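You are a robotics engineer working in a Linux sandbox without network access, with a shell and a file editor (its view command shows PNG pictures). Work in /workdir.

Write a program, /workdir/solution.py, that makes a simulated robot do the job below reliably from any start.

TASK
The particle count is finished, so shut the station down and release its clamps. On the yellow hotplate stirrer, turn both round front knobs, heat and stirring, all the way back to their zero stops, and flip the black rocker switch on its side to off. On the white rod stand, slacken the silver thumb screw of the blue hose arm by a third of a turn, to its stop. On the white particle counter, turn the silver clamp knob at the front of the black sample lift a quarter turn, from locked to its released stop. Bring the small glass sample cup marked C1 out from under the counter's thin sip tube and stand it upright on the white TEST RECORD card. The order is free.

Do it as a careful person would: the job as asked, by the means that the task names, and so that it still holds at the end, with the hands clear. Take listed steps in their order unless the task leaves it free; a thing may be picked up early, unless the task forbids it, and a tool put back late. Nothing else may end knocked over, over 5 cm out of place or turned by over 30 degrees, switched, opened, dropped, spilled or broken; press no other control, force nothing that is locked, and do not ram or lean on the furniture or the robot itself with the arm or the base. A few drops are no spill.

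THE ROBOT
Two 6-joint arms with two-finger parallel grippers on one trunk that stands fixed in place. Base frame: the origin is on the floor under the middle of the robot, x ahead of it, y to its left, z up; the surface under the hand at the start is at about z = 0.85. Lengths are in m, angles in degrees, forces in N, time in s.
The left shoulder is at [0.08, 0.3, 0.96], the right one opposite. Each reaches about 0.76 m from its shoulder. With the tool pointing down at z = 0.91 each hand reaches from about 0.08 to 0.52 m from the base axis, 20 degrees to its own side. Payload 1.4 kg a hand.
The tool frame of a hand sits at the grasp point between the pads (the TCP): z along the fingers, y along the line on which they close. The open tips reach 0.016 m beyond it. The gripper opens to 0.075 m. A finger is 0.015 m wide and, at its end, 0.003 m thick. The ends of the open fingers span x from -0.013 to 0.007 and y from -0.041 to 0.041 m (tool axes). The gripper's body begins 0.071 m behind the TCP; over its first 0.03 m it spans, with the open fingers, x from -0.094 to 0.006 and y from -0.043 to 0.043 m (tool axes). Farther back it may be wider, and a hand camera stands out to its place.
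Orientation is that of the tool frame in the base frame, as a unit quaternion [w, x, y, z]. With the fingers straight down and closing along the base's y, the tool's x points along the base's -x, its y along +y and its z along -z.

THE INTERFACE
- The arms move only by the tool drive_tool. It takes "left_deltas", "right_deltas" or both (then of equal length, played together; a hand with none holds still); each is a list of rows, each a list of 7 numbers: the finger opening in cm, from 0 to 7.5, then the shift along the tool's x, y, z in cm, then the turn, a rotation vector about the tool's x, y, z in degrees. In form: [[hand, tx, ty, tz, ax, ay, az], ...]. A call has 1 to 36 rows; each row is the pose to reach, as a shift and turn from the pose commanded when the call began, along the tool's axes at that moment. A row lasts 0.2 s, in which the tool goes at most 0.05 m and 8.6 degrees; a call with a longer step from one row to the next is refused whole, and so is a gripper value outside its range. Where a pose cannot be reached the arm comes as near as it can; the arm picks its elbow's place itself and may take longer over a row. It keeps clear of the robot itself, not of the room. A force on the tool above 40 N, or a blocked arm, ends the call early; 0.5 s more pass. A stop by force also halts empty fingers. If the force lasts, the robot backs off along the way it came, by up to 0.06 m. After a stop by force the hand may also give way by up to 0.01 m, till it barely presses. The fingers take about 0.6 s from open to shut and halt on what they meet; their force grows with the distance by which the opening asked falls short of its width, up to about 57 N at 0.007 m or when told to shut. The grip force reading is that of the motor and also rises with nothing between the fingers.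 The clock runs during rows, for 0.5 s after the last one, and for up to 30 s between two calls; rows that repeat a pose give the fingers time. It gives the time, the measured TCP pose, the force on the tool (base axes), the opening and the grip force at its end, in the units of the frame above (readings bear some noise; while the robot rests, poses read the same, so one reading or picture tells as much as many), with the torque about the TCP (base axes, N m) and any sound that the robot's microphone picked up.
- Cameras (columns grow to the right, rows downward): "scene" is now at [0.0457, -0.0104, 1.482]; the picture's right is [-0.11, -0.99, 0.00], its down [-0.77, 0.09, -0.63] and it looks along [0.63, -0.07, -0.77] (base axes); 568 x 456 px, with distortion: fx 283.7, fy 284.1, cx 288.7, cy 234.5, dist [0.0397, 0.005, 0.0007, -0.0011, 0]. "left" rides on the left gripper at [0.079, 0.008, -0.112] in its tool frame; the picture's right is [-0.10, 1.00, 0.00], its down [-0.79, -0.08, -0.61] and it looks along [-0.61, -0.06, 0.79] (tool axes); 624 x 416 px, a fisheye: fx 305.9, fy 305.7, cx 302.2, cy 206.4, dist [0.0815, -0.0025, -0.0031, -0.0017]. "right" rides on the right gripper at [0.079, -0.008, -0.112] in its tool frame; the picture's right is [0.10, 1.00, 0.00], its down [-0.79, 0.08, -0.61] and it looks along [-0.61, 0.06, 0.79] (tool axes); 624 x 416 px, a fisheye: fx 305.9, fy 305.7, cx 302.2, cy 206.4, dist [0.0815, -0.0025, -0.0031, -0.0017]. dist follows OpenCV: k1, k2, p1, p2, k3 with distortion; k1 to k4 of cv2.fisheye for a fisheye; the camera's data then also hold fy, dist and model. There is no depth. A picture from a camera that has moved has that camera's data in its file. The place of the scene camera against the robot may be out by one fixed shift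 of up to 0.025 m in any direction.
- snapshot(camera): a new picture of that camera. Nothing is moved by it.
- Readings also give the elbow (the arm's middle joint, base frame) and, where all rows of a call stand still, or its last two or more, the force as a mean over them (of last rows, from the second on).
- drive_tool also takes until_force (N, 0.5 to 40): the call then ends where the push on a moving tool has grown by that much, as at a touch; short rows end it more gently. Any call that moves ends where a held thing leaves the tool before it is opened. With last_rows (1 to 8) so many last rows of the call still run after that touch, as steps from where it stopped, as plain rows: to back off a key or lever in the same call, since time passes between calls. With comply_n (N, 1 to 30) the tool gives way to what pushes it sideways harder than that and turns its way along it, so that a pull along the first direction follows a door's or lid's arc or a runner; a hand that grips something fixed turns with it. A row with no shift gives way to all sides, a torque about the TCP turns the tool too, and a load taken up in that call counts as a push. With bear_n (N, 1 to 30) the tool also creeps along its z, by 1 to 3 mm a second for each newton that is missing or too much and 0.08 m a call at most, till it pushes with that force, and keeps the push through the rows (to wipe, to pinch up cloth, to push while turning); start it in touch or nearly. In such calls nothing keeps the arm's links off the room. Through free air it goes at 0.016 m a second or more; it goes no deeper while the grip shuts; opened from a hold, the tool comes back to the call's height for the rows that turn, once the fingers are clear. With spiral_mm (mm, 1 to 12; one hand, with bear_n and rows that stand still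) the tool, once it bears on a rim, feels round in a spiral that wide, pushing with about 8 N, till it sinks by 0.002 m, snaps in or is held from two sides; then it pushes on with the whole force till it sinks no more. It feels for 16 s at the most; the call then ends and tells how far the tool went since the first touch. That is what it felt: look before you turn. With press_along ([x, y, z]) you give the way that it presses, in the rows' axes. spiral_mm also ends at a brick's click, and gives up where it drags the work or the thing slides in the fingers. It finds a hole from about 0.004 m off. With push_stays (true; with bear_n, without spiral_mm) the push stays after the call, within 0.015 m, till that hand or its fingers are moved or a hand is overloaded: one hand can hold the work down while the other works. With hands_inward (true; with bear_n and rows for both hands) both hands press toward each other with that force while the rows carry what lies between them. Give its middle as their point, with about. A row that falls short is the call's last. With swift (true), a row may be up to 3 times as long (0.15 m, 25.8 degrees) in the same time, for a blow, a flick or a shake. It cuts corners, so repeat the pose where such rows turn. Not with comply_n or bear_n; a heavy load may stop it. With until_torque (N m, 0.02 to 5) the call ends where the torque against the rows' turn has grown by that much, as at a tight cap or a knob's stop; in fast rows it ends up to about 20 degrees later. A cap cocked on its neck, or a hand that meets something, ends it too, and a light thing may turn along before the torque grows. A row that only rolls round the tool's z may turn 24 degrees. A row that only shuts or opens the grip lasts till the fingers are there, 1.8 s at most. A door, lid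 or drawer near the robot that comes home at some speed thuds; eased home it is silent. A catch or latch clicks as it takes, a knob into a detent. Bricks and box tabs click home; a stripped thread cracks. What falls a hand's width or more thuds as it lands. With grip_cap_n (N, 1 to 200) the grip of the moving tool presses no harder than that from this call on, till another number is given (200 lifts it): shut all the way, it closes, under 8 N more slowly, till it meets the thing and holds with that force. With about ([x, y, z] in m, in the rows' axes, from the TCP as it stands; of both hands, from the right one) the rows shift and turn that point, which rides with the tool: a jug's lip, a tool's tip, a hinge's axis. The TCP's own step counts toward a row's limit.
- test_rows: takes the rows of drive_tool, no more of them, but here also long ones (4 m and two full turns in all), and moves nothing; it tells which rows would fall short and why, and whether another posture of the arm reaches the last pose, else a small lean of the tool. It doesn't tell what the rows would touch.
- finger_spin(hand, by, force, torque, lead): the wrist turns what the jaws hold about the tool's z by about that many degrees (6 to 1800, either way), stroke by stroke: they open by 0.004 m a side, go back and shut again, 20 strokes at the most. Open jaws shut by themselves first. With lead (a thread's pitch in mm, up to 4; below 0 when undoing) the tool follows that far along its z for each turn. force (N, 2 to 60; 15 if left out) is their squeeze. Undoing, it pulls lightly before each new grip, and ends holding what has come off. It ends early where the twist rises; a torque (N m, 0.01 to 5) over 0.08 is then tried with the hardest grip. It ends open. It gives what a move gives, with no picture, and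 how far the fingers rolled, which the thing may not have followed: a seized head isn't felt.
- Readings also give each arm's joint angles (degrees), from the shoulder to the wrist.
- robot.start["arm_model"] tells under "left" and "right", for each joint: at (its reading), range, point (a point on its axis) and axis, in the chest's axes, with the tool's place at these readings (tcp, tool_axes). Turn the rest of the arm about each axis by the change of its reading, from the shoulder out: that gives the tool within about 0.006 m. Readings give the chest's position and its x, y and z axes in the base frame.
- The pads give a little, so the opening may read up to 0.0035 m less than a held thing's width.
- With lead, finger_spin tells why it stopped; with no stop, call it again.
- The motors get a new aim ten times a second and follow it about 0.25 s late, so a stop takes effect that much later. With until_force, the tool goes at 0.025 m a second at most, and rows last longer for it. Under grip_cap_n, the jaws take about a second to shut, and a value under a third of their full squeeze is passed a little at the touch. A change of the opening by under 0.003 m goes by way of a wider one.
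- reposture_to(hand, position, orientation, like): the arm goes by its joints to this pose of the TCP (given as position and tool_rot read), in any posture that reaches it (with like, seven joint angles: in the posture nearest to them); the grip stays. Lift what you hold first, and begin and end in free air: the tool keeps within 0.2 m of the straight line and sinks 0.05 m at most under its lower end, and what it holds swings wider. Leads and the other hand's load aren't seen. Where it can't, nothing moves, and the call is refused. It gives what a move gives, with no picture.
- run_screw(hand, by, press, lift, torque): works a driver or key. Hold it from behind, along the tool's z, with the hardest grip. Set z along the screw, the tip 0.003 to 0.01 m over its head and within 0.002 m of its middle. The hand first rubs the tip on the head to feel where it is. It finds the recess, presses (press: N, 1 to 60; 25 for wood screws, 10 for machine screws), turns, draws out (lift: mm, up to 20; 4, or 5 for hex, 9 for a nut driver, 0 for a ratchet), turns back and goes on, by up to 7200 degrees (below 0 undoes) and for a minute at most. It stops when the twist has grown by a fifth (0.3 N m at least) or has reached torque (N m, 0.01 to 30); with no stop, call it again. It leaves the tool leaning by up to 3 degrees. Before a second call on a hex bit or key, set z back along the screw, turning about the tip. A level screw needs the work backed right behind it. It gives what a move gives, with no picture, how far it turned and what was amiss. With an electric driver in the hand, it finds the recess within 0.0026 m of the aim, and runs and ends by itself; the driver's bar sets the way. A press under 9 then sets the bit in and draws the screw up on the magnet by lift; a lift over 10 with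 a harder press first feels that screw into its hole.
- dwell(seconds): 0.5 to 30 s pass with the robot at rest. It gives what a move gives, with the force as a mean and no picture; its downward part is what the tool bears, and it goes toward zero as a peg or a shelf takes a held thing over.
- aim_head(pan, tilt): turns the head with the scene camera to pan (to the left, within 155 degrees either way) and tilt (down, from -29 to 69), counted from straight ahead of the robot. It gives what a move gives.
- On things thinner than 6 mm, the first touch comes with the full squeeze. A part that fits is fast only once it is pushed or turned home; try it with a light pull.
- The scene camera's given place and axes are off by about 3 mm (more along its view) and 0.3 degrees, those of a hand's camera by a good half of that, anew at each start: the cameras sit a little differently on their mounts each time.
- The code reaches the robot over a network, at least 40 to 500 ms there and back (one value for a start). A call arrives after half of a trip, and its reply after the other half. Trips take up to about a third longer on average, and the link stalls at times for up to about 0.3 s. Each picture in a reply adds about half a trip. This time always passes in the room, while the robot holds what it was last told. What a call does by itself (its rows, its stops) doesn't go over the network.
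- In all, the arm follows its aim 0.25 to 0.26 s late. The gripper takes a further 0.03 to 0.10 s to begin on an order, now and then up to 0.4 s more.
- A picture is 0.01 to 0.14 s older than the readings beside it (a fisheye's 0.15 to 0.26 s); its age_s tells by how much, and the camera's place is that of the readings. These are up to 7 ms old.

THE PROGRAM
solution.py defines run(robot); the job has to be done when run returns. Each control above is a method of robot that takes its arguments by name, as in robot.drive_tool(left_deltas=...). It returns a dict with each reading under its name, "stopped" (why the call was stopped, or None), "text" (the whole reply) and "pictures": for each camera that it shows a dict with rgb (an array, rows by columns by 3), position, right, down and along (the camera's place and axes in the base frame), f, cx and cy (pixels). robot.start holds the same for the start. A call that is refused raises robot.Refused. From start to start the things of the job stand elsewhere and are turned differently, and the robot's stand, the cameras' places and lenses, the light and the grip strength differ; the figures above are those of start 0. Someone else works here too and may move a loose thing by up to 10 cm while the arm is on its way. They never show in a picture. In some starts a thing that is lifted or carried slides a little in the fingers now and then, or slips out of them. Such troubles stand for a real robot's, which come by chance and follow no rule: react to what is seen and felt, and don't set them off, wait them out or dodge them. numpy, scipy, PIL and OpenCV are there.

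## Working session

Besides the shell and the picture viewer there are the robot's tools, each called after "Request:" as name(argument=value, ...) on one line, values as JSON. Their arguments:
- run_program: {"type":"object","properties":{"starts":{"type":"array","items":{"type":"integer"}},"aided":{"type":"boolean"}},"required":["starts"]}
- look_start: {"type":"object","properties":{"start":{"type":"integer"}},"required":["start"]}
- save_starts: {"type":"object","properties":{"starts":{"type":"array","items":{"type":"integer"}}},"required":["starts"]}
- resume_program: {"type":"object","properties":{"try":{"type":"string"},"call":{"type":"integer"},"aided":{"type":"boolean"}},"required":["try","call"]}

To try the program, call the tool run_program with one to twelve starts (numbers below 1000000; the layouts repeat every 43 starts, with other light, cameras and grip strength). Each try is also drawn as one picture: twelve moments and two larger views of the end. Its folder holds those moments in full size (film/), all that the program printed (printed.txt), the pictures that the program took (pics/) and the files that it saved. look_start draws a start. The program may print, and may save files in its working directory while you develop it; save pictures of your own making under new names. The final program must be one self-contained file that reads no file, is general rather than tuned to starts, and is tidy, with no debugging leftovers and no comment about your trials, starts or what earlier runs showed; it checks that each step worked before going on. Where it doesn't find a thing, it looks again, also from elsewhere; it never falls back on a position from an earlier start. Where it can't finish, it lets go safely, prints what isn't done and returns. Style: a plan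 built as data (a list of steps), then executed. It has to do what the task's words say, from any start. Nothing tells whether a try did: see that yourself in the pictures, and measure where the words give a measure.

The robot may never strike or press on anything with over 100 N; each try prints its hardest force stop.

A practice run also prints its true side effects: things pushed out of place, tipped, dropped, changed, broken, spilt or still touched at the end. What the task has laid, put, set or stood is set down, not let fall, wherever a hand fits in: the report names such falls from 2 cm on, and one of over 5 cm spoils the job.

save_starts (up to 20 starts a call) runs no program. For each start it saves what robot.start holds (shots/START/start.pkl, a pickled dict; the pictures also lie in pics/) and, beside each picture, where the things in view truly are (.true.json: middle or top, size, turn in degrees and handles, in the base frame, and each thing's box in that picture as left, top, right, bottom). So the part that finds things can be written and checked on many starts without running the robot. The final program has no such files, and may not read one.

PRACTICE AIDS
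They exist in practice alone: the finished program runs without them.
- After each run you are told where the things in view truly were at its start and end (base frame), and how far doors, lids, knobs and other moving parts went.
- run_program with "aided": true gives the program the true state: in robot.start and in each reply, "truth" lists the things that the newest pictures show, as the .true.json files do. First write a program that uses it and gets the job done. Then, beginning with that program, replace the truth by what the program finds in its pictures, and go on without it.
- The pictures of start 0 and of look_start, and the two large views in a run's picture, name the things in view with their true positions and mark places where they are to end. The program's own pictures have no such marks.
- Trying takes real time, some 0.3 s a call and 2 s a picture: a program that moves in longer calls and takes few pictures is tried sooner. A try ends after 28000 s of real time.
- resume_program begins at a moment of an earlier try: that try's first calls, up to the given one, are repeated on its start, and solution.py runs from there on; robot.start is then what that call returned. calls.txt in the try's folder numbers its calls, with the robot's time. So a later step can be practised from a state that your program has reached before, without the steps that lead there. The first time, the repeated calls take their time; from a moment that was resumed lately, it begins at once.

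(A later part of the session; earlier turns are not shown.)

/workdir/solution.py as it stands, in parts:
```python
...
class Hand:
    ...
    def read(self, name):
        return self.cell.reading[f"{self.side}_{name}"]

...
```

```bash
cd /workdir && cat src/a_geom.py src/d1_fit.py
```

```text
"""Shut down the particle-count station.

The head camera finds the three devices. Each thing is then measured with a
hand camera, by fitting a model of its edges, just before the hand works on it.
Every step checks its own result.
"""
from contextlib import suppress
from dataclasses import dataclass
from functools import cached_property
from itertools import product

import cv2
import numpy as np
from scipy.ndimage import map_coordinates
from scipy.spatial.transform import Rotation

# ---------------------------------------------------------------- geometry

X, Y, Z = np.eye(3)
SIDES = ("left", "right")
BENCH_Z = 0.85


class Trouble(Exception):
    """A step cannot go on as planned."""


def unit(v):
    v = np.asarray(v, float)
    return v / (np.linalg.norm(v, axis=-1, keepdims=True) + 1e-12)


def shift(*offset):
    """Transform for a shift, given as x, y, z or as one vector (or many)."""
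    offset = np.asarray(offset if len(offset) == 3 else offset[0], float)
    T = np.tile(np.eye(4), offset.shape[:-1] + (1, 1))
    T[..., :3, 3] = offset
    return T


def turn(axis, degrees=1.0):
    """Transform(s) for a turn about an axis; turn(v) takes v as a rotation vector."""
    vector = np.asarray(degrees, float)[..., None] * np.asarray(axis, float)
    T = shift(np.zeros_like(vector))
    matrix = Rotation.from_rotvec(vector.reshape(-1, 3), degrees=True).as_matrix()
    T[..., :3, :3] = matrix.reshape(vector.shape + (3,))
    return T


def inverse(T):
    return np.linalg.inv(T)


def rotvec(T):
    """Rotation vector of a transform, in degrees."""
    return Rotation.from_matrix(T[..., :3, :3]).as_rotvec(degrees=True)


def carry(T, points):
    """Points, given in frame T, in the frame that T is given in."""
    return np.asarray(points, float) @ np.swapaxes(T[..., :3, :3], -1, -2) + (
        T[..., None, :3, 3] if T.ndim > 2 else T[:3, 3])


def heading(T):
    return np.degrees(np.arctan2(T[1, 0], T[0, 0]))


def on_bench(x, y, yaw=0.0):
    return shift(x, y, BENCH_Z) @ turn(Z, yaw)


def aim(pitch, yaw=0.0, roll=0.0):
    """Tool orientation: fingers ahead, pitched down, yawed left, then rolled."""
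    return turn(Z, yaw) @ turn(Y, 90 + np.asarray(pitch, float)) @ turn(Z, roll)


def drawn_back(T, distance):
    return T @ shift(0, 0, -distance)


def between(A, B, step, angle=5.5):
    """Poses along the straight way from A (left out) to B."""
    vector = rotvec(inverse(A) @ B)
    offset = B[:3, 3] - A[:3, 3]
    count = int(max(np.linalg.norm(offset) / step, np.linalg.norm(vector) / angle)) + 1
    parts = np.arange(1, count + 1) / count
    return shift(parts[:, None] * offset) @ A @ turn(vector, parts)


def wrap(degrees, period=360.0):
    return (degrees + period / 2) % period - period / 2


def grid(*axes):
    """All combinations of the given values, one flat array for each axis."""
    return [a.ravel() for a in np.meshgrid(*axes, indexing="ij")]


# ---------------------------------------------------------------- fitting edge models to pictures

LIGHT, WARMTH = 0, 1
DIRECTIONS = 16
EDGE = np.dtype([("point", float, 3), ("along", float, 3), ("facing", float, (2, 3)),
                 ("radius", float), ("channel", int), ("sign", int), ("weight", float)])


def edge(corners, channel=LIGHT, sign=0, facing=(), radius=0.0, step=0.005, weight=1.0,
         frame=np.eye(4)):
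    """Samples along a line of corners.

    `sign` tells whether the channel is higher (1) or lower (-1) on its left, or either (0).
    It shows only from the side of each `facing` direction. With a radius, it is the
    right-hand outline of a rod along that line.
    """
    corners = carry(frame, corners)
    lengths = np.r_[0, np.cumsum(np.linalg.norm(np.diff(corners, axis=0), axis=1))]
    count = max(round(lengths[-1] / step), 1)
    marks = (np.arange(count) + 0.5) * lengths[-1] / count
    samples = np.zeros(count, EDGE)
    samples["point"] = np.transpose([np.interp(marks, lengths, axis) for axis in corners.T])
    samples["along"] = unit(np.diff(corners, axis=0))[np.searchsorted(lengths, marks) - 1]
    samples["facing"][:, :len(facing)] = unit(np.reshape(facing, (-1, 3))) @ frame[:3, :3].T
    for name, value in dict(radius=radius, channel=channel, sign=sign, weight=weight).items():
        samples[name] = value
    return samples


def rod(corners, radius, *arguments, **options):
    """Both outlines of a rod, or of a thin line; their left is the inside."""
    return np.r_[edge(corners, *arguments, radius=radius, **options),
                 edge(corners[::-1], *arguments, radius=radius, **options)]


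def ring(radius, z=0.0, start=0.0, end=360.0):
    """Corners of an anticlockwise arc about the z axis; the radius may vary along it."""
    angles = np.radians(np.linspace(start, end, 121))
    return np.c_[radius * np.cos(angles), radius * np.sin(angles), np.full(121, z)]


def rectangle(xs, ys, z=0.0):
    return [(xs[i], ys[j], z) for i, j in ((0, 0), (1, 0), (1, 1), (0, 1), (0, 0))]


class Picture:
    """A camera picture with its lens and its edges; `free` marks where no arm is in the way.

    `frame` is the camera's pose: first as reported, later as it is believed to be.
    """

    def __init__(self, camera, data):
        axes = Rotation.from_matrix(np.c_[data["right"], data["down"], data["along"]])
        self.camera = camera
        self.frame = self.reported = shift(data["position"]) @ turn(axes.as_rotvec(degrees=True))
        self.focal = float(data["f"]), float(data["fy"])
        self.centre = float(data["cx"]), float(data["cy"])
        self.fisheye = data["model"] == "fisheye"
        self.lens = [float(k) for k in data["dist"][:4 if self.fisheye else 2]]
        self.slack = 4 if self.fisheye else 2
        self.rgb = np.asarray(data["rgb"], np.float32)
        self.size = np.array(self.rgb.shape[1::-1])
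        total = self.rgb.sum(-1)
        self.channels = [np.sqrt(total / 3 + 20),
                         4 * (self.rgb[..., 0] - self.rgb[..., 2]) / (total + 60)]
        self.slopes = np.array([
            [cv2.Sobel(cv2.GaussianBlur(channel, (0, 0), 0.7), -1, *order, scale=1 / 8)
             for order in ((1, 0), (0, 1))] for channel in self.channels])
        self.free = np.pad(np.ones(self.size[::-1] - 6, np.uint8), 3)
        self.joints = self.mount = None

    def ride_on(self, tool, joints, opening):
        """Note the hand that carries the camera, and hide its fingers."""
        self.joints, self.mount = joints, inverse(tool) @ self.frame
        parts = [[(x, sign * (opening / 2 + y), z) for z, back, front, thickness in FINGER
                  for x in (back, front) for y in (0, thickness)]
                 + [(0.016, sign * (opening / 2 + 0.025), -0.068)] for sign in (-1, 1)]
        parts.append(list(product((0.01, -0.01), (-0.048, 0, 0.048), (-0.066, -0.11))))
        for part in parts:
            outline = cv2.convexHull(self.project(carry(tool, part)).astype(np.int32))
            cv2.fillConvexPoly(self.free, outline, 0)
        self.free = cv2.erode(self.free, np.ones((9, 9), np.uint8))

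    def hide_balls(self, centres, radii):
        depths = carry(inverse(self.frame), centres)[:, 2]
        for pixel, depth, radius in zip(self.project(centres), depths, radii):
            if depth > 0.1:
                cv2.circle(self.free, tuple(map(int, pixel)), int(self.focal[0] * radius / depth), 0, -1)

    def through_lens(self, points):
        """Pixels of points given in the camera's frame."""
        x, y, z = np.moveaxis(points, -1, 0)
        out = np.sqrt(x * x + y * y) + 1e-9
        ideal = np.arctan2(out, z) if self.fisheye else out / np.maximum(z, 0.01)
        squared, bend = np.minimum(ideal, 1.6) ** 2, 0
        for k in self.lens[::-1]:
            bend = (bend + k) * squared
        scale = ideal * (1 + bend) / out
        return np.stack([x * scale * self.focal[0] + self.centre[0],
                         y * scale * self.focal[1] + self.centre[1]], -1)

    def project(self, points):
        return self.through_lens(carry(inverse(self.frame), points))

    def at_height(self, pixels, z):
        """The points at height z that lie behind these pixels of the head camera."""
        flat = (np.asarray(pixels, float) - self.centre) / self.focal
        straight = flat
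        for _ in range(5):
            squared = (straight ** 2).sum(-1, keepdims=True)
            straight = flat / (1 + squared * (self.lens[0] + squared * self.lens[1]))
        rays = np.c_[straight, np.ones(len(straight))] @ self.frame[:3, :3].T
        return self.frame[:3, 3] + rays * (z - self.frame[2, 3]) / rays[:, 2:]

    def cells(self, pixels):
        """Flat indices of the nearest pixels; those outside the picture land on its border."""
        u, v = (np.clip(pixels[..., k] + 0.5, 0, int(self.size[k]) - 1).astype(np.int32) for k in (0, 1))
        return v * self.size[0] + u

    def shows(self, pixels):
        return self.free.ravel()[self.cells(pixels)] > 0

    def sample(self, image, pixels):
        return map_coordinates(image, [pixels[..., 1], pixels[..., 0]], order=1, mode="nearest")

    def trace(self, edges, poses):
        """For each pose: the edge points in the camera's frame, their left in the picture,
        and whether they face the camera."""
        T = inverse(self.frame) @ poses
        sight = edges["point"] - inverse(T)[..., None, :3, 3]
        distance = np.linalg.norm(sight, axis=-1, keepdims=True)
        right = np.cross(sight, edges["along"])
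        off_axis = np.linalg.norm(right, axis=-1, keepdims=True)
        radius = edges["radius"][:, None]
        radius = np.hypot(radius, (radius > 0) * distance * 0.8 / self.focal[0])
        points = edges["point"] + right * radius / np.sqrt(
            np.maximum(off_axis ** 2 - radius ** 2, 1e-6))
        ahead = carry(T, points + 0.001 * edges["along"])
        points = carry(T, points)
        left = unit(self.through_lens(ahead) - self.through_lens(points))[..., ::-1] * [1, -1]
        facing = np.einsum("...nj,nkj->...nk", sight / distance, edges["facing"])
        seen = ((facing <= -0.08 * np.abs(edges["facing"]).max(-1)).all(-1)
                & (off_axis > 0.25 * distance)[..., 0])
        return points, left, seen

    @cached_property
    def nearby_edges(self):
        """By channel, signedness and direction: how much more of an edge lies near each
        pixel than lies about there anyway."""
        def above_chance(near):
            return 100 * self.free * (cv2.GaussianBlur(near, (0, 0), self.slack / 2)
                                      - 0.8 * cv2.blur(near, (10 * self.slack + 1,) * 2))

        disc = cv2.getStructuringElement(cv2.MORPH_ELLIPSE, (2 * self.slack - 1,) * 2)
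        maps = np.zeros((2, 2, DIRECTIONS, *self.free.shape), np.int8)
        for channel, (du, dv) in enumerate(self.slopes):
            for k in range(DIRECTIONS // 2):
                cos, sin = np.float32([f(2 * np.pi * k / DIRECTIONS) for f in (np.cos, np.sin)])
                across, aslant = du * cos + dv * sin, dv * cos - du * sin
                up, down = (cv2.dilate(edge_strength(sign * across, aslant) * self.free, disc)
                            for sign in (1, -1))
                maps[channel, 0, k::DIRECTIONS // 2] = above_chance(np.maximum(up, down))
                maps[channel, 1, k::DIRECTIONS // 2] = above_chance(up), above_chance(down)
        return maps.ravel()

    def rough_scores(self, edges, pose, pivot, steps):
        """How well the edges fit, to within a few pixels, after each small step from a pose."""
        points, left, seen = self.trace(edges, pose)
        edges, points, left = edges[seen], points[seen], left[seen]
        angle = np.arctan2(left[:, 1], left[:, 0]) + np.pi * (edges["sign"] < 0)
        plane = ((2 * edges["channel"] + (edges["sign"] != 0)) * DIRECTIONS
                 + np.round(angle / (2 * np.pi) * DIRECTIONS).astype(int) % DIRECTIONS)
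        axes = self.frame[:3, None, :3]
        levers = points - carry(inverse(self.frame) @ pose, pivot)
        basis = np.float32([points, *(axes + 0 * points), *np.radians(np.cross(axes, levers))])
        return np.concatenate([
            self.nearby_edges[plane * self.free.size + self.cells(self.through_lens(
                np.tensordot(np.float32(np.c_[np.ones(len(some)), some]), basis, 1)))] @ edges["weight"]
            for some in np.array_split(steps, len(steps) // 200 + 1)]) / 100

    def match(self, edges, poses, reach):
        """Search across each edge: its place and left, the best edge's offset and strength,
        and the weight of those in view."""
        points, left, seen = self.trace(edges, poses)
        pixels = self.through_lens(points)
        steps = np.arange(-reach - 0.5, reach + 0.6, 0.5)
        probes = pixels[..., None, :] + steps[:, None] * left[..., None, :]
        channel = np.broadcast_to(edges["channel"][:, None], probes.shape[:-1])
        slope = np.stack([map_coordinates(slopes, [channel, probes[..., 1], probes[..., 0]], order=1)
                          for slopes in self.slopes.swapaxes(0, 1)], -1)
        across = (slope * left[..., None, :]).sum(-1)
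        aslant = (slope * (left[..., ::-1] * [1, -1])[..., None, :]).sum(-1)
        sign = edges["sign"][:, None]
        across = np.where(sign == 0, np.abs(across), sign * across)
        before, here, after = across[..., :-2], across[..., 1:-1], across[..., 2:]
        strength = edge_strength(here, aslant[..., 1:-1]) * ((here >= before) & (here > after))
        offset = steps[1:-1] + 0.25 * (after - before) / np.maximum(2 * here - before - after, 1e-6)
        best = np.argmax(strength * np.maximum(here, 0) ** 0.25
                         * np.exp(-0.5 * (steps[1:-1] / reach * 1.3) ** 2), -1)[..., None]
        offset, strength = (np.take_along_axis(a, best, -1)[..., 0] for a in (offset, strength))
        return (pixels, left, np.clip(offset, -reach, reach), strength,
                edges["weight"] * seen * self.shows(pixels))


def edge_strength(across, aslant):
    """From 0 to 1: how clearly a slope runs across an edge."""
    across = np.maximum(across, 0) ** 2
    return across / (across + 6 * aslant ** 2 + 0.02)


@dataclass
class Fit:
    """A fitted pose as a step from a guess. `support` is the weight of the edges that were
    found where they should be, and `share` their part of all those in view."""
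    guess: np.ndarray
    step: np.ndarray
    covariance: np.ndarray
    share: float
    support: float


def moved(poses, pivot, steps):
    """Poses after steps (shift, then rotation vector, in base axes) about a point of theirs."""
    centre = (poses @ np.r_[pivot, 1])[..., :3]
    return shift(centre + steps[..., :3]) @ turn(steps[..., 3:]) @ shift(-centre) @ poses


def likely_steps(covariance, pace):
    """A grid of the shifts that a covariance allows, each with the turns that may go with it."""
    variances, axes = np.linalg.eigh(covariance[:3, :3])
    reach = 3.2 * np.sqrt(variances) + pace
    shifts = np.transpose(grid(*[pace * np.arange(-(r // pace), r // pace + 1) for r in reach]))
    shifts = shifts[np.linalg.norm(shifts / reach, axis=1) <= 1.05] @ axes.T
    gain = covariance[3:, :3] @ inverse(covariance[:3, :3] + pace ** 2 * np.eye(3))
    variances, axes = np.linalg.eigh(covariance[3:, 3:] - gain @ covariance[:3, 3:])
    twists = [0 * X] + [sign * 1.2 * np.sqrt(variance) * axis for sign in (-1, 1)
                        for variance, axis in zip(variances, axes.T) if variance > 4]
    return np.concatenate([np.c_[shifts, shifts @ gain.T + twist] for twist in twists])


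def fit_edges(picture, edges, pivot, guesses, covariance, candidates=10):
    """The pose near one of the guesses at which a model's edges lie best on the picture's."""
    guesses = np.reshape(guesses, (-1, 4, 4))
    stiffness = inverse(covariance)

    def surprise(steps):
        return np.einsum("ki,ij,kj->k", steps, stiffness, steps)

    distance = np.linalg.norm(carry(guesses, [pivot])[:, 0] - picture.frame[:3, 3], axis=-1)
    pace = 1.4 * picture.slack * np.median(distance) / picture.focal[0]
    tried = likely_steps(covariance, pace)
    sparse = edges[::len(edges) // (200 if len(guesses) < 100 else 60) + 1]
    scores = np.array([picture.rough_scores(sparse, guess, pivot, tried) for guess in guesses])
    scores -= 0.3 * np.log1p(surprise(tried))
    origins, steps = [], []
    for _ in range(candidates):
        g, k = np.unravel_index(np.argmax(scores), scores.shape)
        origins.append(guesses[g])
        steps.append(tried[k])
        scores[g, np.linalg.norm(tried[:, :3] - tried[k, :3], axis=1) < 1.8 * pace] = -np.inf
    origins, steps = np.array([*origins, origins[0]]), np.array([*steps, np.zeros(6)])

    nudges = np.diag(np.r_[[1e-4] * 3, [0.02] * 3])
    for reach in np.maximum(picture.slack * np.array([2, 1.5, 1.5, 1, 1, 0.75, 0.5, 0.5]), 1.5):
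        pixels, left, offset, strength, weight = picture.match(edges, moved(origins, pivot, steps), reach)
        nudged = moved(origins[:, None], pivot, steps[:, None] + nudges)
        change = picture.through_lens(picture.trace(edges, nudged)[0]) - pixels[:, None]
        jacobian = (change * left[:, None]).sum(-1) / nudges.diagonal()[:, None]
        prior = stiffness / np.maximum(surprise(steps) / 16, 1)[:, None, None]
        update = np.zeros_like(steps)
        for _ in range(4):
            miss = offset - np.einsum("kin,ki->kn", jacobian, update)
            trust = 0.3 * weight * strength / (1 + (miss / (0.35 * reach)) ** 2) ** 2 / (reach / 2) ** 2
            weighted = jacobian * trust[:, None]
            information = weighted @ jacobian.transpose(0, 2, 1)
            update = np.linalg.solve(information + prior,
                                     weighted @ offset[..., None] - prior @ steps[..., None])[..., 0]
        steps = steps + update
    support, weight = agreement(picture, edges, moved(origins, pivot, steps))
    best = np.argmax(support - 0.2 * weight - 8 * np.log1p(surprise(steps) / 16))
    return Fit(origins[best], steps[best], inverse(information[best] + stiffness),
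               support[best] / max(weight[best], 1), support[best])


def agreement(picture, edges, poses):
    """The weight of the edges found where they should be, and of all those in view."""
    _, _, offset, strength, weight = picture.match(edges, poses, 2.0)
    return (weight * strength * np.exp(-0.5 * offset ** 2)).sum(-1), weight.sum(-1)
```

```bash
cd /workdir && cat src/d2_models.py src/d3_belief.py src/d4_read.py
```

```text
# ---------------------------------------------------------------- edge models of the things

DISPLAY = (0.0284, 0.0492), (0.0299, 0.0849)
KNOB_TOP = 0.0165


def mm(*corners):
    return np.array(corners) / 1000


def mirrored(edges):
    """The same edges on the other side of y = 0."""
    edges = edges.copy()
    edges["point"] *= [1, -1, 1]
    edges["along"] *= [-1, 1, -1]
    edges["facing"] *= [1, -1, 1]
    return edges


def hotplate_edges():
    yellow = dict(channel=WARMTH, sign=1, step=0.008)
    marks = dict(channel=WARMTH, sign=-1, facing=[Z], frame=PANEL)
    knob = dict(facing=[Z], frame=PANEL @ shift(0, 0.042, 0), weight=0.6)
    side = np.r_[
        edge(mm((62, 97, -3), (-28, 97, -3)), facing=[Z, -Y], radius=0.0044, frame=PANEL, **yellow),
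        edge(mm((325, 100.5, 41), (88, 100.5, 41), (62.5, 100.5, 47.7)), facing=[Y], **yellow),
        edge(mm((20, 100.5, 35.4), (-15, 100.5, 22.3)), facing=[Y], **yellow),
        edge(mm((110, 90.5, 64), (300, 90.5, 64)), facing=[Z, Y], weight=0.6, **yellow),
        edge(rectangle(*DISPLAY), **marks),
        edge(ring(0.0152, KNOB_TOP), **knob),
        edge(ring(0.0175, 0.001), **knob)]
    switch = shift(0.127, 0.105, 0.0515) @ turn(X, -90)
    return np.r_[
        side, mirrored(side),
        edge(mm((-29, 95, -5.7), (-29, -95, -5.7)), facing=[Z], radius=0.0044, frame=PANEL, **yellow),
        edge(mm((103, -85, 64), (103, 85, 64)), facing=[Z], **yellow),
        edge(rectangle((0.0245, 0.0362), (-0.0192, 0.0192)), **marks),
        edge(rectangle((-0.0107, 0.0107), (-0.0052, 0.0052)), WARMTH, -1, [Z], step=0.002, frame=switch)]


def stand_edges():
    screw = shift(0, 0, SCREW_Z) @ turn(Y, -90)
    hose = mm((13, 20, 316), (15.8, 55, 327), (21.8, 92, 340.4), (23.7, 106, 342.3), (26, 122, 339.7))
    return np.r_[
        rod(mm((10.6, -20, 215), (10.6, -20, 284)), 0.0072, sign=1),
        rod(mm((10.6, -20, 326), (10.6, -20, 410)), 0.0072, sign=1),
        edge(ring(0.0117, 0.019), step=0.002, frame=screw),
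        edge(rectangle((-0.008, 0.0155), (-0.032, 0.0136), -0.001), step=0.003, frame=screw),
        rod(hose, 0.0058, WARMTH, -1, step=0.004),
        rod(mm((26.3, 137.1, 332.1), (25.6, 141.9, 326.2)), 0.0072, WARMTH, 1, step=0.002),
        rod(mm((25, 145.9, 321.2), (24, 153.1, 312.3)), 0.0041, WARMTH, 1, step=0.002)]


def stand_outline():
    """The stand as the head camera makes it out."""
    return np.r_[
        stand_edges()[::2],
        rod(mm((10.6, -20, 40), (10.6, -20, 215)), 0.0072, sign=1, step=0.012),
        rod(mm((10.6, -20, 410), (10.6, -20, 600)), 0.0072, sign=1, step=0.012),
        edge(rectangle((-0.0375, 0.2075), (-0.115, 0.035), 0.024), step=0.015)]


def star_edges(turned):
    """The five lobes of the clamp knob, after it has been turned so far anticlockwise."""
    lobes = 0.0172 + 0.0027 * np.cos(5 * np.radians(np.linspace(0, 360, 121)))
    face = shift(-0.0516, 0, 0.052) @ turn(Y, -90) @ turn(Z, turned - 90)
    return edge(ring(lobes), step=0.002, frame=face)


def counter_edges():
    back = ring(0.0128, 0.0235, 0, 90) + (0.0216, 0.1407, 0)
    front = ring(0.0128, 0.0196, 90, 180) + (-0.0366, 0.1407, 0)
    return np.r_[
        edge([(0.0344, 0.03, 0.0235), *back, (-0.0366, 0.1535, 0.0235)], sign=-1, facing=[Z]),
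        edge([*front, (-0.0494, 0.03, 0.0196)], sign=-1, facing=[-X]),
        rod(mm((7.2, 0.4, 36), (7.2, 0.4, 68)), 0.0186, sign=-1, step=0.004),
        edge(ring(0.0179, 0.0704, 250, 110) + (0.0072, 0.0004, 0), sign=-1, facing=[-X], step=0.003),
        rod(mm((5.8, 0.4, 78), (5.8, 0.4, 270)), 0.0131, step=0.01),
        rod(mm((-7.3, 99, 69), (-7.5, 101.9, 115)), 0.0013, sign=1, step=0.006),
        edge(mm((-15.7, 190, 282.4), (-15.7, -35, 282.4)), sign=1, step=0.012),
        edge(mm((-15.7, -40.4, 285), (-15.7, -40.4, 440)), step=0.012),
        edge(rectangle((0.2828, 0.3058), (-0.0282, 0.0207)), WARMTH, 1,
             frame=shift(-0.0157, 0, 0) @ turn(Y, -90))]


def counter_outline():
    """The counter as the head camera makes it out."""
    return np.r_[
        counter_edges(),
        edge(rectangle((-0.0157, 0.325), (-0.0404, 0.196), 0.445), step=0.018),
        edge(mm((-15.7, 196, 285), (-15.7, 196, 440)), step=0.012)]


def cup_edges():
    return np.r_[rod(ring(0.0272, 0.0355), 0.0011, sign=1),
                 rod(ring(0.0263, 0.0021), 0.0015, sign=1, weight=0.7),
                 rod(mm((0, 0, 4), (0, 0, 33)), 0.0284, step=0.003)]


def card_edges():
    border = edge(rectangle(*np.outer(CARD_HALF, (-1, 1)), CARD_THICKNESS), sign=1, step=0.007)
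    lines = [rod(mm((-55, y, 2), (55, y, 2)), 0.0003, sign=-1, step=0.012)
             for y in (8.7, 0.4, -7.9, -16.2, -24.5)]
    letters = [rod(mm((x, 17, 2), (x, 25.5, 2)), 0.0011, sign=-1, step=0.003)
               for x in (-45.3, -39.3, -18.5, -9, 1, 31.3, 41.3)]
    title = rod(mm((-48, 21.1, 2), (48, 21.1, 2)), 0.0045, sign=-1, step=0.006)
    return np.concatenate([border, *lines, *letters, title])


@dataclass
class Model:
    """The point about which a thing is fitted; its edges, and the least share of them that
    counts as seeing it, for a hand camera (near) and for the head camera (far)."""
    pivot: tuple
    near: np.ndarray
    near_share: float
    far: np.ndarray = None
    far_share: float = None


MODELS = {
    "hotplate": Model((0.02, 0, 0.05), hotplate_edges(), 0.22, hotplate_edges(), 0.33),
    "stand": Model((-0.015, 0, SCREW_Z), stand_edges(), 0.3, stand_outline(), 0.45),
    "counter": Model((-0.044, 0, 0.052), counter_edges(), 0.3, counter_outline(), 0.38),
    "cup": Model((0, 0, 0.02), cup_edges(), 0.35, cup_edges(), 0.6),
    "card": Model((0, 0, 0), card_edges(), 0.3),
}


# ---------------------------------------------------------------- what is believed about robot and things

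# Standard deviations (m, degrees). The last six of an arm or of the head are play, which
# changes from picture to picture.
ARM_SPREAD = np.r_[0.008, 0.005, 0.004, [0.4] * 3, 0.5, 0.8, 0.8, 3, 2, 3, [0.0013] * 3, [0.45] * 3]
HEAD_SPREAD = np.r_[[0.012] * 3, [0.4] * 3, [0.002] * 3, [0.15] * 3]
LEAST_SUPPORT = 22


def standing(across, yaw, height=0.001):
    """Standard deviations of the pose of a thing that stands upright."""
    return np.array([across, across, height, 0.15, 0.15, yaw])


class Belief:
    """A Kalman filter over the errors of the arms and of the head, and the poses of the things."""

    def __init__(self):
        self.spreads = {"left": ARM_SPREAD, "right": ARM_SPREAD, "scene": HEAD_SPREAD,
                        **{name: standing(0.012, 3) for name in MODELS}}
        ends = np.cumsum([len(spread) for spread in self.spreads.values()])
        self.part = {name: np.arange(end - len(spread), end)
                     for (name, spread), end in zip(self.spreads.items(), ends)}
        self.mean = np.zeros(ends[-1])
        self.covariance = np.diag(np.concatenate(list(self.spreads.values())) ** 2)
        self.origin = {}
        self.posture = {}
        self.star_turned = 0.0

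    def arm(self, side):
        return Arm(side, self.mean[self.part[side]])

    def pose(self, name, mean=None):
        mean = self.mean if mean is None else mean
        return moved(self.origin[name], MODELS[name].pivot, mean[self.part[name]])

    def camera(self, picture, mean):
        errors = mean[self.part[picture.camera]]
        if picture.camera in SIDES:
            return Arm(picture.camera, errors).tool(picture.joints) @ picture.mount
        return moved(picture.reported, 0 * X, errors[:6] + errors[6:])

    def blur(self, indices, spread, keep=1.0):
        self.mean[indices] *= keep
        self.covariance[indices] *= keep
        self.covariance[:, indices] *= keep
        self.covariance[indices, indices] += np.square(spread)

    def put(self, name, pose, spread):
        """Start afresh with a thing, from a guess at its pose."""
        self.origin[name] = pose
        self.blur(self.part[name], spread, keep=0.0)

    def lower(self, name, distance, spread):
        """A thing has sunk by about this much."""
        self.origin[name] = shift(0, 0, -distance) @ self.origin[name]
        self.blur(self.part[name][2:3], spread)

    def take_in(self, picture):
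        """Allow for the play that has changed since this camera's last picture."""
        keep = 0.0
        if picture.camera in SIDES:
            before = self.posture.get(picture.camera, picture.joints)
            keep = 0.75 * np.exp(-np.linalg.norm(picture.joints - before) / 25)
            self.posture[picture.camera] = picture.joints
        self.blur(self.part[picture.camera][-6:],
                  self.spreads[picture.camera][-6:] * np.sqrt(1 - keep ** 2), keep)
        picture.frame = self.camera(picture, self.mean)

    def apparent_step(self, picture, name, mean):
        """How far from its expected pose a thing would seem to be if `mean` were true, and
        how that changes with the state."""
        pivot, expected = MODELS[name].pivot, self.pose(name)

        def step(state):
            T = picture.frame @ inverse(self.camera(picture, state)) @ self.pose(name, state)
            return np.r_[carry(T, pivot) - carry(expected, pivot), rotvec(T @ inverse(expected))]

        here, slopes = step(mean), np.zeros((6, len(mean)))
        for k in np.r_[self.part[picture.camera], self.part[name]]:
            slopes[:, k] = (step(mean + 1e-5 * np.eye(len(mean))[k]) - here) / 1e-5
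        return here, slopes

    def fit(self, picture, name, guesses=None):
        """Fit a thing within what is unknown about it; None where it is not made out."""
        model = MODELS[name]
        edges, share = (model.near, model.near_share) if picture.fisheye else (model.far, model.far_share)
        if name == "counter":
            edges = np.r_[edges, star_edges(self.star_turned)]
        slopes = self.apparent_step(picture, name, self.mean)[1]
        fit = fit_edges(picture, edges, model.pivot, self.pose(name) if guesses is None else guesses,
                        slopes @ self.covariance @ slopes.T)
        return fit if fit.share > share and fit.support > LEAST_SUPPORT else None

    def update(self, picture, name, fit):
        mean = self.mean
        for _ in range(3):
            step, slopes = self.apparent_step(picture, name, mean)
            expected = slopes @ self.covariance @ slopes.T
            gain = self.covariance @ slopes.T @ inverse(expected)
            mean = self.mean + gain @ (fit.step - step + slopes @ (mean - self.mean))
        self.covariance -= gain @ (expected - fit.covariance) @ gain.T
        self.covariance = (self.covariance + self.covariance.T) / 2
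        self.mean = mean
        picture.frame = self.camera(picture, mean)

    def observe(self, picture, name, doubt=0.0):
        """Learn from a thing in a picture, if it is made out there. `doubt` widens the search."""
        before = self.covariance.copy()
        for part in (picture.camera, name):
            self.blur(self.part[part], doubt * self.spreads[part])
        fit = self.fit(picture, name)
        if fit:
            self.update(picture, name, fit)
        else:
            self.covariance = before
        return fit

    def search(self, picture, name, guesses, spread):
        """As observe(), for a thing that may be anywhere near any of the guesses."""
        before = self.mean.copy(), self.covariance.copy(), dict(self.origin)
        self.put(name, guesses[len(guesses) // 2], spread)
        fit = self.fit(picture, name, guesses)
        if fit:
            self.put(name, moved(fit.guess, MODELS[name].pivot, fit.step * [1, 1, 0, 0, 0, 1]), 2 * spread)
            fit = self.observe(picture, name)
        if not fit:
            self.mean, self.covariance, self.origin = before
        return fit


# ---------------------------------------------------------------- reading pictures

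# For each device: the hues of a striking part, where that part is, and its area in view.
LANDMARKS = {"hotplate": ((38, 68), (0.035, 0, 0.045), 0.022),
             "stand": ((12, 38), (0.025, 0.145, 0.324), 0.0003),
             "counter": ((42, 75), (-0.016, -0.004, 0.294), 0.0006)}


def landmark_guesses(picture, name):
    """For each patch in a head picture that may be a device's landmark: poses for the device."""
    (low, high), point, area = LANDMARKS[name]
    hue, saturation, value = cv2.split(cv2.cvtColor(picture.rgb / 255, cv2.COLOR_RGB2HSV))
    mask = picture.free * ((low < hue) & (hue < high) & (saturation > 0.45) & (value > 0.35))
    _, _, stats, centres = cv2.connectedComponentsWithStats(mask)
    places = picture.at_height(centres[1:], BENCH_Z + point[2])
    depths = carry(inverse(picture.frame), places)[:, 2]
    misfits = np.abs(np.log(stats[1:, cv2.CC_STAT_AREA] * (depths / picture.focal[0]) ** 2 / area))
    misfits[(depths < 0) | (np.hypot(*places.T[:2]) > 1.2)] = np.inf
    return [shift(places[k]) @ turn(Z, np.degrees(np.arctan2(places[k, 1], places[k, 0]))
                                    + np.arange(-72, 73, 9)) @ shift(-np.array(point))
            for k in np.argsort(misfits)[:3] if misfits[k] < 2]


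def brightness(picture, frame, points):
    """Brightness of the picture at points given in `frame`; None unless they are in plain view."""
    pixels = picture.project(carry(frame, points))
    if picture.shows(pixels).mean() > 0.97:
        return picture.sample(picture.rgb[..., :2].mean(-1), pixels)


def pointer_angle(picture, hotplate, dial):
    """How far a hotplate knob is from zero, by the direction of the dark line on its top."""
    points = np.transpose(grid(*[np.linspace(-0.012, 0.012, 61)] * 2))
    points = points[np.hypot(*points.T) < 0.012]
    top = hotplate @ dial.frame @ shift(0, 0, -0.0067) @ turn(Y, 180)
    light = brightness(picture, top, np.c_[points, np.zeros(len(points))])
    if light is None:
        raise Trouble(f"the {dial.name} is hidden")
    dark = 1 - light / np.median(light)
    weights = np.maximum(dark - 0.55 * dark.max(), 0)
    middle = np.average(points, axis=0, weights=weights + 1e-12)
    variances, axes = np.linalg.eigh(np.cov(points.T, aweights=weights + 1e-12))
    way = axes[:, 1] * np.sign(axes[:, 1] @ middle)
    if dark.max() < 0.15 or variances[0] > 0.3 * variances[1] or way @ unit(middle) < 0.95:
        raise Trouble(f"the pointer of the {dial.name} cannot be made out")
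    way += unit(middle)
    return 135 - np.degrees(np.arctan2(way[1], way[0]))


def displays_lit(picture, hotplate):
    """Whether the hotplate's displays show figures."""
    (low, high), (inner, outer) = DISPLAY
    x, y = grid(np.linspace(low + 0.004, high - 0.004, 12), np.linspace(inner + 0.004, outer - 0.004, 48))
    lights = [brightness(picture, hotplate @ PANEL, np.c_[x, sign * y, 0 * x]) for sign in (1, -1)]
    contrasts = [1 - np.percentile(light, 4) / np.percentile(light, 70)
                 for light in lights if light is not None]
    if not contrasts:
        raise Trouble("the displays are hidden")
    return max(contrasts) > 0.25


def star_angle(picture, counter, expected):
    """The turn of the clamp knob; of those that look alike, the nearest to the expected one."""
    angles = expected + np.arange(-36, 36, 2)
    supports = np.array([agreement(picture, star_edges(angle), counter)[0] for angle in angles])
    phase = np.angle(np.sum(supports ** 3 * np.exp(1j * np.radians(5 * (angles - expected)))))
    return expected + np.degrees(phase) / 5
```

```bash
cd /workdir && sh dev/mk.sh clean && cat > dev/lint.py <<'E'
import ast, re, collections
src=open('solution.py').read(); tree=ast.parse(src)
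loads=collections.Counter()
for n in ast.walk(tree):
    if isinstance(n,ast.Name) and isinstance(n.ctx,ast.Load): loads[n.id]+=1
    if isinstance(n,ast.Attribute) and isinstance(n.ctx,ast.Load): loads[n.attr]+=1
for n in ast.walk(tree):
    if isinstance(n,(ast.FunctionDef,ast.ClassDef)) and not loads[n.name] and not n.name.startswith('__'): print('unused def',n.name)
    if isinstance(n,ast.Attribute) and isinstance(n.ctx,ast.Store) and not loads[n.attr]: print('unused attr',n.attr)
    if isinstance(n,(ast.Import,ast.ImportFrom)):
        for a in n.names:
            if not loads[a.asname or a.name]: print('unused import',a.name)
    if isinstance(n,ast.FunctionDef):
        L={m.id for m in ast.walk(n) if isinstance(m,ast.Name) and isinstance(m.ctx,ast.Load)}
        S={m.id for m in ast.walk(n) if isinstance(m,ast.Name) and isinstance(m.ctx,ast.Store)}|{a.arg for a in n.args.args}
        if S-L-{'_','self'}: print('unused local',n.name,S-L-{'_','self'})
for n in tree.body:
    if isinstance(n,ast.Assign):
        for m in ast.walk(n.targets[0]):
            if isinstance(m,ast.Name) and not loads[m.id]: print('unused global',m.id)
    if isinstance(n,ast.ClassDef):
        for b in n.body:
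            if isinstance(b,ast.AnnAssign) and not loads[b.target.id]: print('unused field',n.name,b.target.id)
for i,l in enumerate(src.split('\n')):
    if len(l)>112: print('long',i+1,len(l))
print([l for l in src.split('\n') if 'print(' in l or 'open(' in l or 'truth' in l])
E
python dev/lint.py; cat dev/mk.sh; grep -n "^#\|  # " solution.py | wc -l
```

```text
1842 solution.py
unused def run
['    print(f"Not done: {step.title} ({reason})")', '            print("Not begun: " + "; ".join(later.title for later in PLAN[index + 1:]))']
cd /workdir; cat src/*.py > solution.py; python -m pyflakes solution.py 2>/dev/null; [ "$1" = clean ] || cat dev/spy.py >> solution.py; python -c "import solution"; rm -rf __pycache__; wc -l solution.py
29
```

```bash
cd /workdir && sh dev/mk.sh; python -c "print([s%43 for s in range(1000,1012)])"
```

```text
1914 solution.py
[11, 12, 13, 14, 15, 16, 17, 18, 19, 20, 21, 22]
```

Request:
run_program(starts=[1000,1001,1002,1003,1004,1005,1006,1007,1008,1009,1010,1011])

```text
start 1000: the program ran to its end; ended at 382 s after 212 calls; force stops 0; side effects: none; picture: runs/031_start1000/film.png
truly, at the start (base frame, m): heat knob middle [0.498, 0.191, 0.901], turned to 120.0 degrees (shut 0.0, open 270.0); stirring knob middle [0.501, 0.107, 0.901], turned to 135.0 degrees (shut 0.0, open 270.0); arm thumb screw middle [0.605, -0.008, 1.152], turned to 0.0 degrees (shut 0.0, open 120.0); sample cup middle [0.548, -0.271, 0.892], turned -5.0 degrees; test record card middle [0.377, -0.108, 0.851], turned 100.0 degrees; sample lift middle [0.534, -0.352, 0.884], slid to -0.0 (shut 0.0, open 0.035); control key middle [0.463, -0.542, 0.873], slid to -0.0 (shut 0.0, open 0.003); shift key middle [0.483, -0.549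, 0.874], slid to -0.0 (shut 0.0, open 0.003); function key middle [0.466, -0.563, 0.873], slid to -0.0 (shut 0.0, open 0.003); hotplate stirrer middle [0.649, 0.156, 0.9], turned -87.0 degrees; caps lock key middle [0.501, -0.541, 0.876], slid to -0.0 (shut 0.0, open 0.003); tab key middle [0.52, -0.537, 0.878], slid to -0.0 (shut 0.0, open 0.003); system key middle [0.468, -0.582, 0.873], slid to -0.0 (shut 0.0, open 0.003); grave key middle [0.538, -0.53, 0.88], slid to -0.0 (shut 0.0, open 0.003); letter z key middle [0.487, -0.579, 0.874], slid to -0.0 (shut 0.0, open 0.003); letter a key middle [0.504, -0.567, 0.876], slid to -0.0 (shut 0.0, open 0.003)
truly, at the end (base frame, m): heat knob middle [0.498, 0.191, 0.901], turned to 0.0 degrees (shut 0.0, open 270.0); stirring knob middle [0.501, 0.107, 0.901], turned to 0.0 degrees (shut 0.0, open 270.0); stirrer power switch middle [0.626, 0.261, 0.902], turned to -13.0 degrees (shut -13.0, open 13.0); arm thumb screw middle [0.605, -0.007, 1.084], turned to 120.0 degrees (shut 0.0, open 120.0); lift clamp knob middle [0.493, -0.394, 0.902], turned to 90.0 degrees (shut 0.0, open 90.0); sample cup middle [0.379, -0.106, 0.87], turned -6.0 degrees; test record card middle [0.378, -0.108, 0.851], turned 100.0 degrees; control key middle [0.463, -0.542, 0.873], slid to -0.0 (shut 0.0, open 0.003); sample lift middle [0.534, -0.352, 0.884], slid to -0.0 (shut 0.0, open 0.035); function key middle [0.466, -0.563, 0.873], slid to -0.0 (shut 0.0, open 0.003); shift key middle [0.483, -0.549, 0.874], slid to -0.0 (shut 0.0, open 0.003); caps lock key middle [0.501, -0.541, 0.876], slid to -0.0 (shut 0.0, open 0.003); system key middle [0.468, -0.582, 0.873], slid to -0.0 (shut 0.0, open 0.003); letter z key middle [0.487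, -0.579, 0.874], slid to -0.0 (shut 0.0, open 0.003); tab key middle [0.52, -0.537, 0.878], slid to -0.0 (shut 0.0, open 0.003); alt key middle [0.471, -0.6, 0.873], slid to -0.0 (shut 0.0, open 0.003)
truly, parts that move: heat knob turns from 0 (shut) to 270 (open) degrees: 120 at the start, -0 to 120 on the way, 0 at the end; stirring knob turns from 0 (shut) to 270 (open) degrees: 135 at the start, -0 to 135 on the way, 0 at the end; arm thumb screw turns from 0 (shut) to 120 (open) degrees: 0 at the start, 0 to 120 on the way, 120 at the end; sample lift slides from 0 (shut) to 35 (open) mm: -0 at the start, -0 to -0 on the way, -0 at the end; control key slides from 0 (shut) to 3 (open) mm: -0 at the start, -0 to -0 on the way, -0 at the end; shift key slides from 0 (shut) to 3 (open) mm: -0 at the start, -0 to -0 on the way, -0 at the end; function key slides from 0 (shut) to 3 (open) mm: -0 at the start, -0 to -0 on the way, -0 at the end; caps lock key slides from 0 (shut) to 3 (open) mm: -0 at the start, -0 to -0 on the way, -0 at the end

start 1001: the program ran to its end; ended at 394 s after 227 calls; force stops 0; side effects: none; picture: runs/031_start1001/film.png
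truly, at the start (base frame, m): heat knob middle [0.648, 0.241, 0.901], turned to 120.0 degrees (shut 0.0, open 270.0); stirring knob middle [0.651, 0.157, 0.901], turned to 135.0 degrees (shut 0.0, open 270.0); arm thumb screw middle [0.755, 0.042, 1.152], turned to 0.0 degrees (shut 0.0, open 120.0); lift clamp knob middle [0.643, -0.344, 0.902], turned to 0.0 degrees (shut 0.0, open 90.0); sample cup middle [0.664, -0.228, 0.892], turned -123.0 degrees; test record card middle [0.581, -0.131, 0.851], turned 15.0 degrees; sample lift middle [0.684, -0.302, 0.884], slid to -0.0 (shut 0.0, open 0.035); control key middle [0.613, -0.492, 0.873], slid to -0.0 (shut 0.0, open 0.003); function key middle [0.616, -0.513, 0.873], slid to -0.0 (shut 0.0, open 0.003); shift key middle [0.633, -0.499, 0.874], slid to -0.0 (shut 0.0, open 0.003); caps lock key middle [0.651, -0.491, 0.876], slid to -0.0 (shut 0.0, open 0.003); system key middle [0.618, -0.532, 0.873], slid to -0.0 (shut 0.0, open 0.003); tab key middle [0.67, -0.487, 0.878], slid to -0.0 (shut 0.0, open 0.003); letter z key middle [0.637, -0.529, 0.874], slid to -0.0 (shut 0.0, open 0.003); alt key middle [0.621, -0.55, 0.873], slid to -0.0 (shut 0.0, open 0.003); letter a key middle [0.654, -0.517, 0.876], slid to -0.0 (shut 0.0, open 0.003)
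truly, at the end (base frame, m): heat knob middle [0.648, 0.241, 0.901], turned to 0.0 degrees (shut 0.0, open 270.0); stirring knob middle [0.651, 0.157, 0.901], turned to 0.0 degrees (shut 0.0, open 270.0); stirrer power switch middle [0.776, 0.311, 0.902], turned to -13.0 degrees (shut -13.0, open 13.0); arm thumb screw middle [0.758, 0.043, 1.08], turned to 120.0 degrees (shut 0.0, open 120.0); lift clamp knob middle [0.643, -0.344, 0.902], turned to 90.0 degrees (shut 0.0, open 90.0); sample cup middle [0.582, -0.129, 0.87], turned -123.0 degrees; test record card middle [0.583, -0.13, 0.851], turned 15.0 degrees; control key middle [0.613, -0.492, 0.873], slid to -0.0 (shut 0.0, open 0.003); function key middle [0.616, -0.513, 0.873], slid to -0.0 (shut 0.0, open 0.003); system key middle [0.618, -0.532, 0.873], slid to -0.0 (shut 0.0, open 0.003); shift key middle [0.633, -0.499, 0.874], slid to -0.0 (shut 0.0, open 0.003); alt key middle [0.621, -0.55, 0.873], slid to -0.0 (shut 0.0, open 0.003)
truly, parts that move: heat knob turns from 0 (shut) to 270 (open) degrees: 120 at the start, -0 to 120 on the way, 0 at the end; stirring knob turns from 0 (shut) to 270 (open) degrees: 135 at the start, -0 to 135 on the way, 0 at the end; arm thumb screw turns from 0 (shut) to 120 (open) degrees: 0 at the start, 0 to 120 on the way, 120 at the end; lift clamp knob turns from 0 (shut) to 90 (open) degrees: 0 at the start, 0 to 90 on the way, 90 at the end; sample lift slides from 0 (shut) to 35 (open) mm: -0 at the start, -0 to -0 on the way, -0 at the end; control key slides from 0 (shut) to 3 (open) mm: -0 at the start, -0 to -0 on the way, -0 at the end; function key slides from 0 (shut) to 3 (open) mm: -0 at the start, -0 to -0 on the way, -0 at the end; shift key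 slides from 0 (shut) to 3 (open) mm: -0 at the start, -0 to -0 on the way, -0 at the end

start 1002: the program ran to its end; ended at 359 s after 213 calls; force stops 0; side effects: none; picture: runs/031_start1002/film.png
truly, at the start (base frame, m): heat knob middle [0.598, 0.241, 0.901], turned to 120.0 degrees (shut 0.0, open 270.0); stirring knob middle [0.601, 0.157, 0.901], turned to 135.0 degrees (shut 0.0, open 270.0); arm thumb screw middle [0.705, 0.042, 1.152], turned to 0.0 degrees (shut 0.0, open 120.0); lift clamp knob middle [0.593, -0.344, 0.902], turned to 0.0 degrees (shut 0.0, open 90.0); sample cup middle [0.619, -0.246, 0.892], turned 101.0 degrees; test record card middle [0.5, -0.132, 0.851], turned -62.0 degrees; sample lift middle [0.634, -0.302, 0.884], slid to -0.0 (shut 0.0, open 0.035); control key middle [0.563, -0.492, 0.873], slid to -0.0 (shut 0.0, open 0.003); function key middle [0.566, -0.513, 0.873], slid to -0.0 (shut 0.0, open 0.003); shift key middle [0.583, -0.499, 0.874], slid to -0.0 (shut 0.0, open 0.003); caps lock key middle [0.601, -0.491, 0.876], slid to -0.0 (shut 0.0, open 0.003); system key middle [0.568, -0.532, 0.873], slid to -0.0 (shut 0.0, open 0.003); tab key middle [0.62, -0.487, 0.878], slid to -0.0 (shut 0.0, open 0.003); letter z key middle [0.587, -0.529, 0.874], slid to -0.0 (shut 0.0, open 0.003); letter a key middle [0.604, -0.517, 0.876], slid to -0.0 (shut 0.0, open 0.003); grave key middle [0.638, -0.48, 0.88], slid to -0.0 (shut 0.0, open 0.003)
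truly, at the end (base frame, m): heat knob middle [0.598, 0.241, 0.901], turned to 0.0 degrees (shut 0.0, open 270.0); stirring knob middle [0.601, 0.157, 0.901], turned to 0.0 degrees (shut 0.0, open 270.0); stirrer power switch middle [0.726, 0.311, 0.902], turned to -13.0 degrees (shut -13.0, open 13.0); arm thumb screw middle [0.706, 0.042, 1.084], turned to 120.0 degrees (shut 0.0, open 120.0); lift clamp knob middle [0.593, -0.344, 0.902], turned to 90.0 degrees (shut 0.0, open 90.0); sample cup middle [0.498, -0.131, 0.87], turned 101.0 degrees; test record card middle [0.502, -0.131, 0.851], turned -62.0 degrees; control key middle [0.563, -0.492, 0.873], slid to -0.0 (shut 0.0, open 0.003); function key middle [0.566, -0.513, 0.873], slid to -0.0 (shut 0.0, open 0.003); system key middle [0.568, -0.532, 0.873], slid to -0.0 (shut 0.0, open 0.003); shift key middle [0.583, -0.499, 0.874], slid to -0.0 (shut 0.0, open 0.003); alt key middle [0.571, -0.55, 0.873], slid to -0.0 (shut 0.0, open 0.003); letter z key middle [0.587, -0.529, 0.874], slid to -0.0 (shut 0.0, open 0.003); caps lock key middle [0.601, -0.491, 0.876], slid to -0.0 (shut 0.0, open 0.003); letter x key middle [0.589, -0.548, 0.874], slid to -0.0 (shut 0.0, open 0.003); letter a key middle [0.604, -0.517, 0.876], slid to -0.0 (shut 0.0, open 0.003)
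truly, parts that move: heat knob turns from 0 (shut) to 270 (open) degrees: 120 at the start, -0 to 120.2 on the way, 0 at the end; stirring knob turns from 0 (shut) to 270 (open) degrees: 135 at the start, -0 to 135 on the way, 0 at the end; arm thumb screw turns from 0 (shut) to 120 (open) degrees: 0 at the start, 0 to 120 on the way, 120 at the end; lift clamp knob turns from 0 (shut) to 90 (open) degrees: 0 at the start, 0 to 90 on the way, 90 at the end; sample lift slides from 0 (shut) to 35 (open) mm: -0 at the start, -0 to -0 on the way, -0 at the end; control key slides from 0 (shut) to 3 (open) mm: -0 at the start, -0 to -0 on the way, -0 at the end; function key slides from 0 (shut) to 3 (open) mm: -0 at the start, -0 to -0 on the way, -0 at the end; shift key slides from 0 (shut) to 3 (open) mm: -0 at the start, -0 to -0 on the way, -0 at the end

start 1003: the program ran to its end; ended at 441 s after 257 calls; force stops 0; side effects: none; picture: runs/031_start1003/film.png
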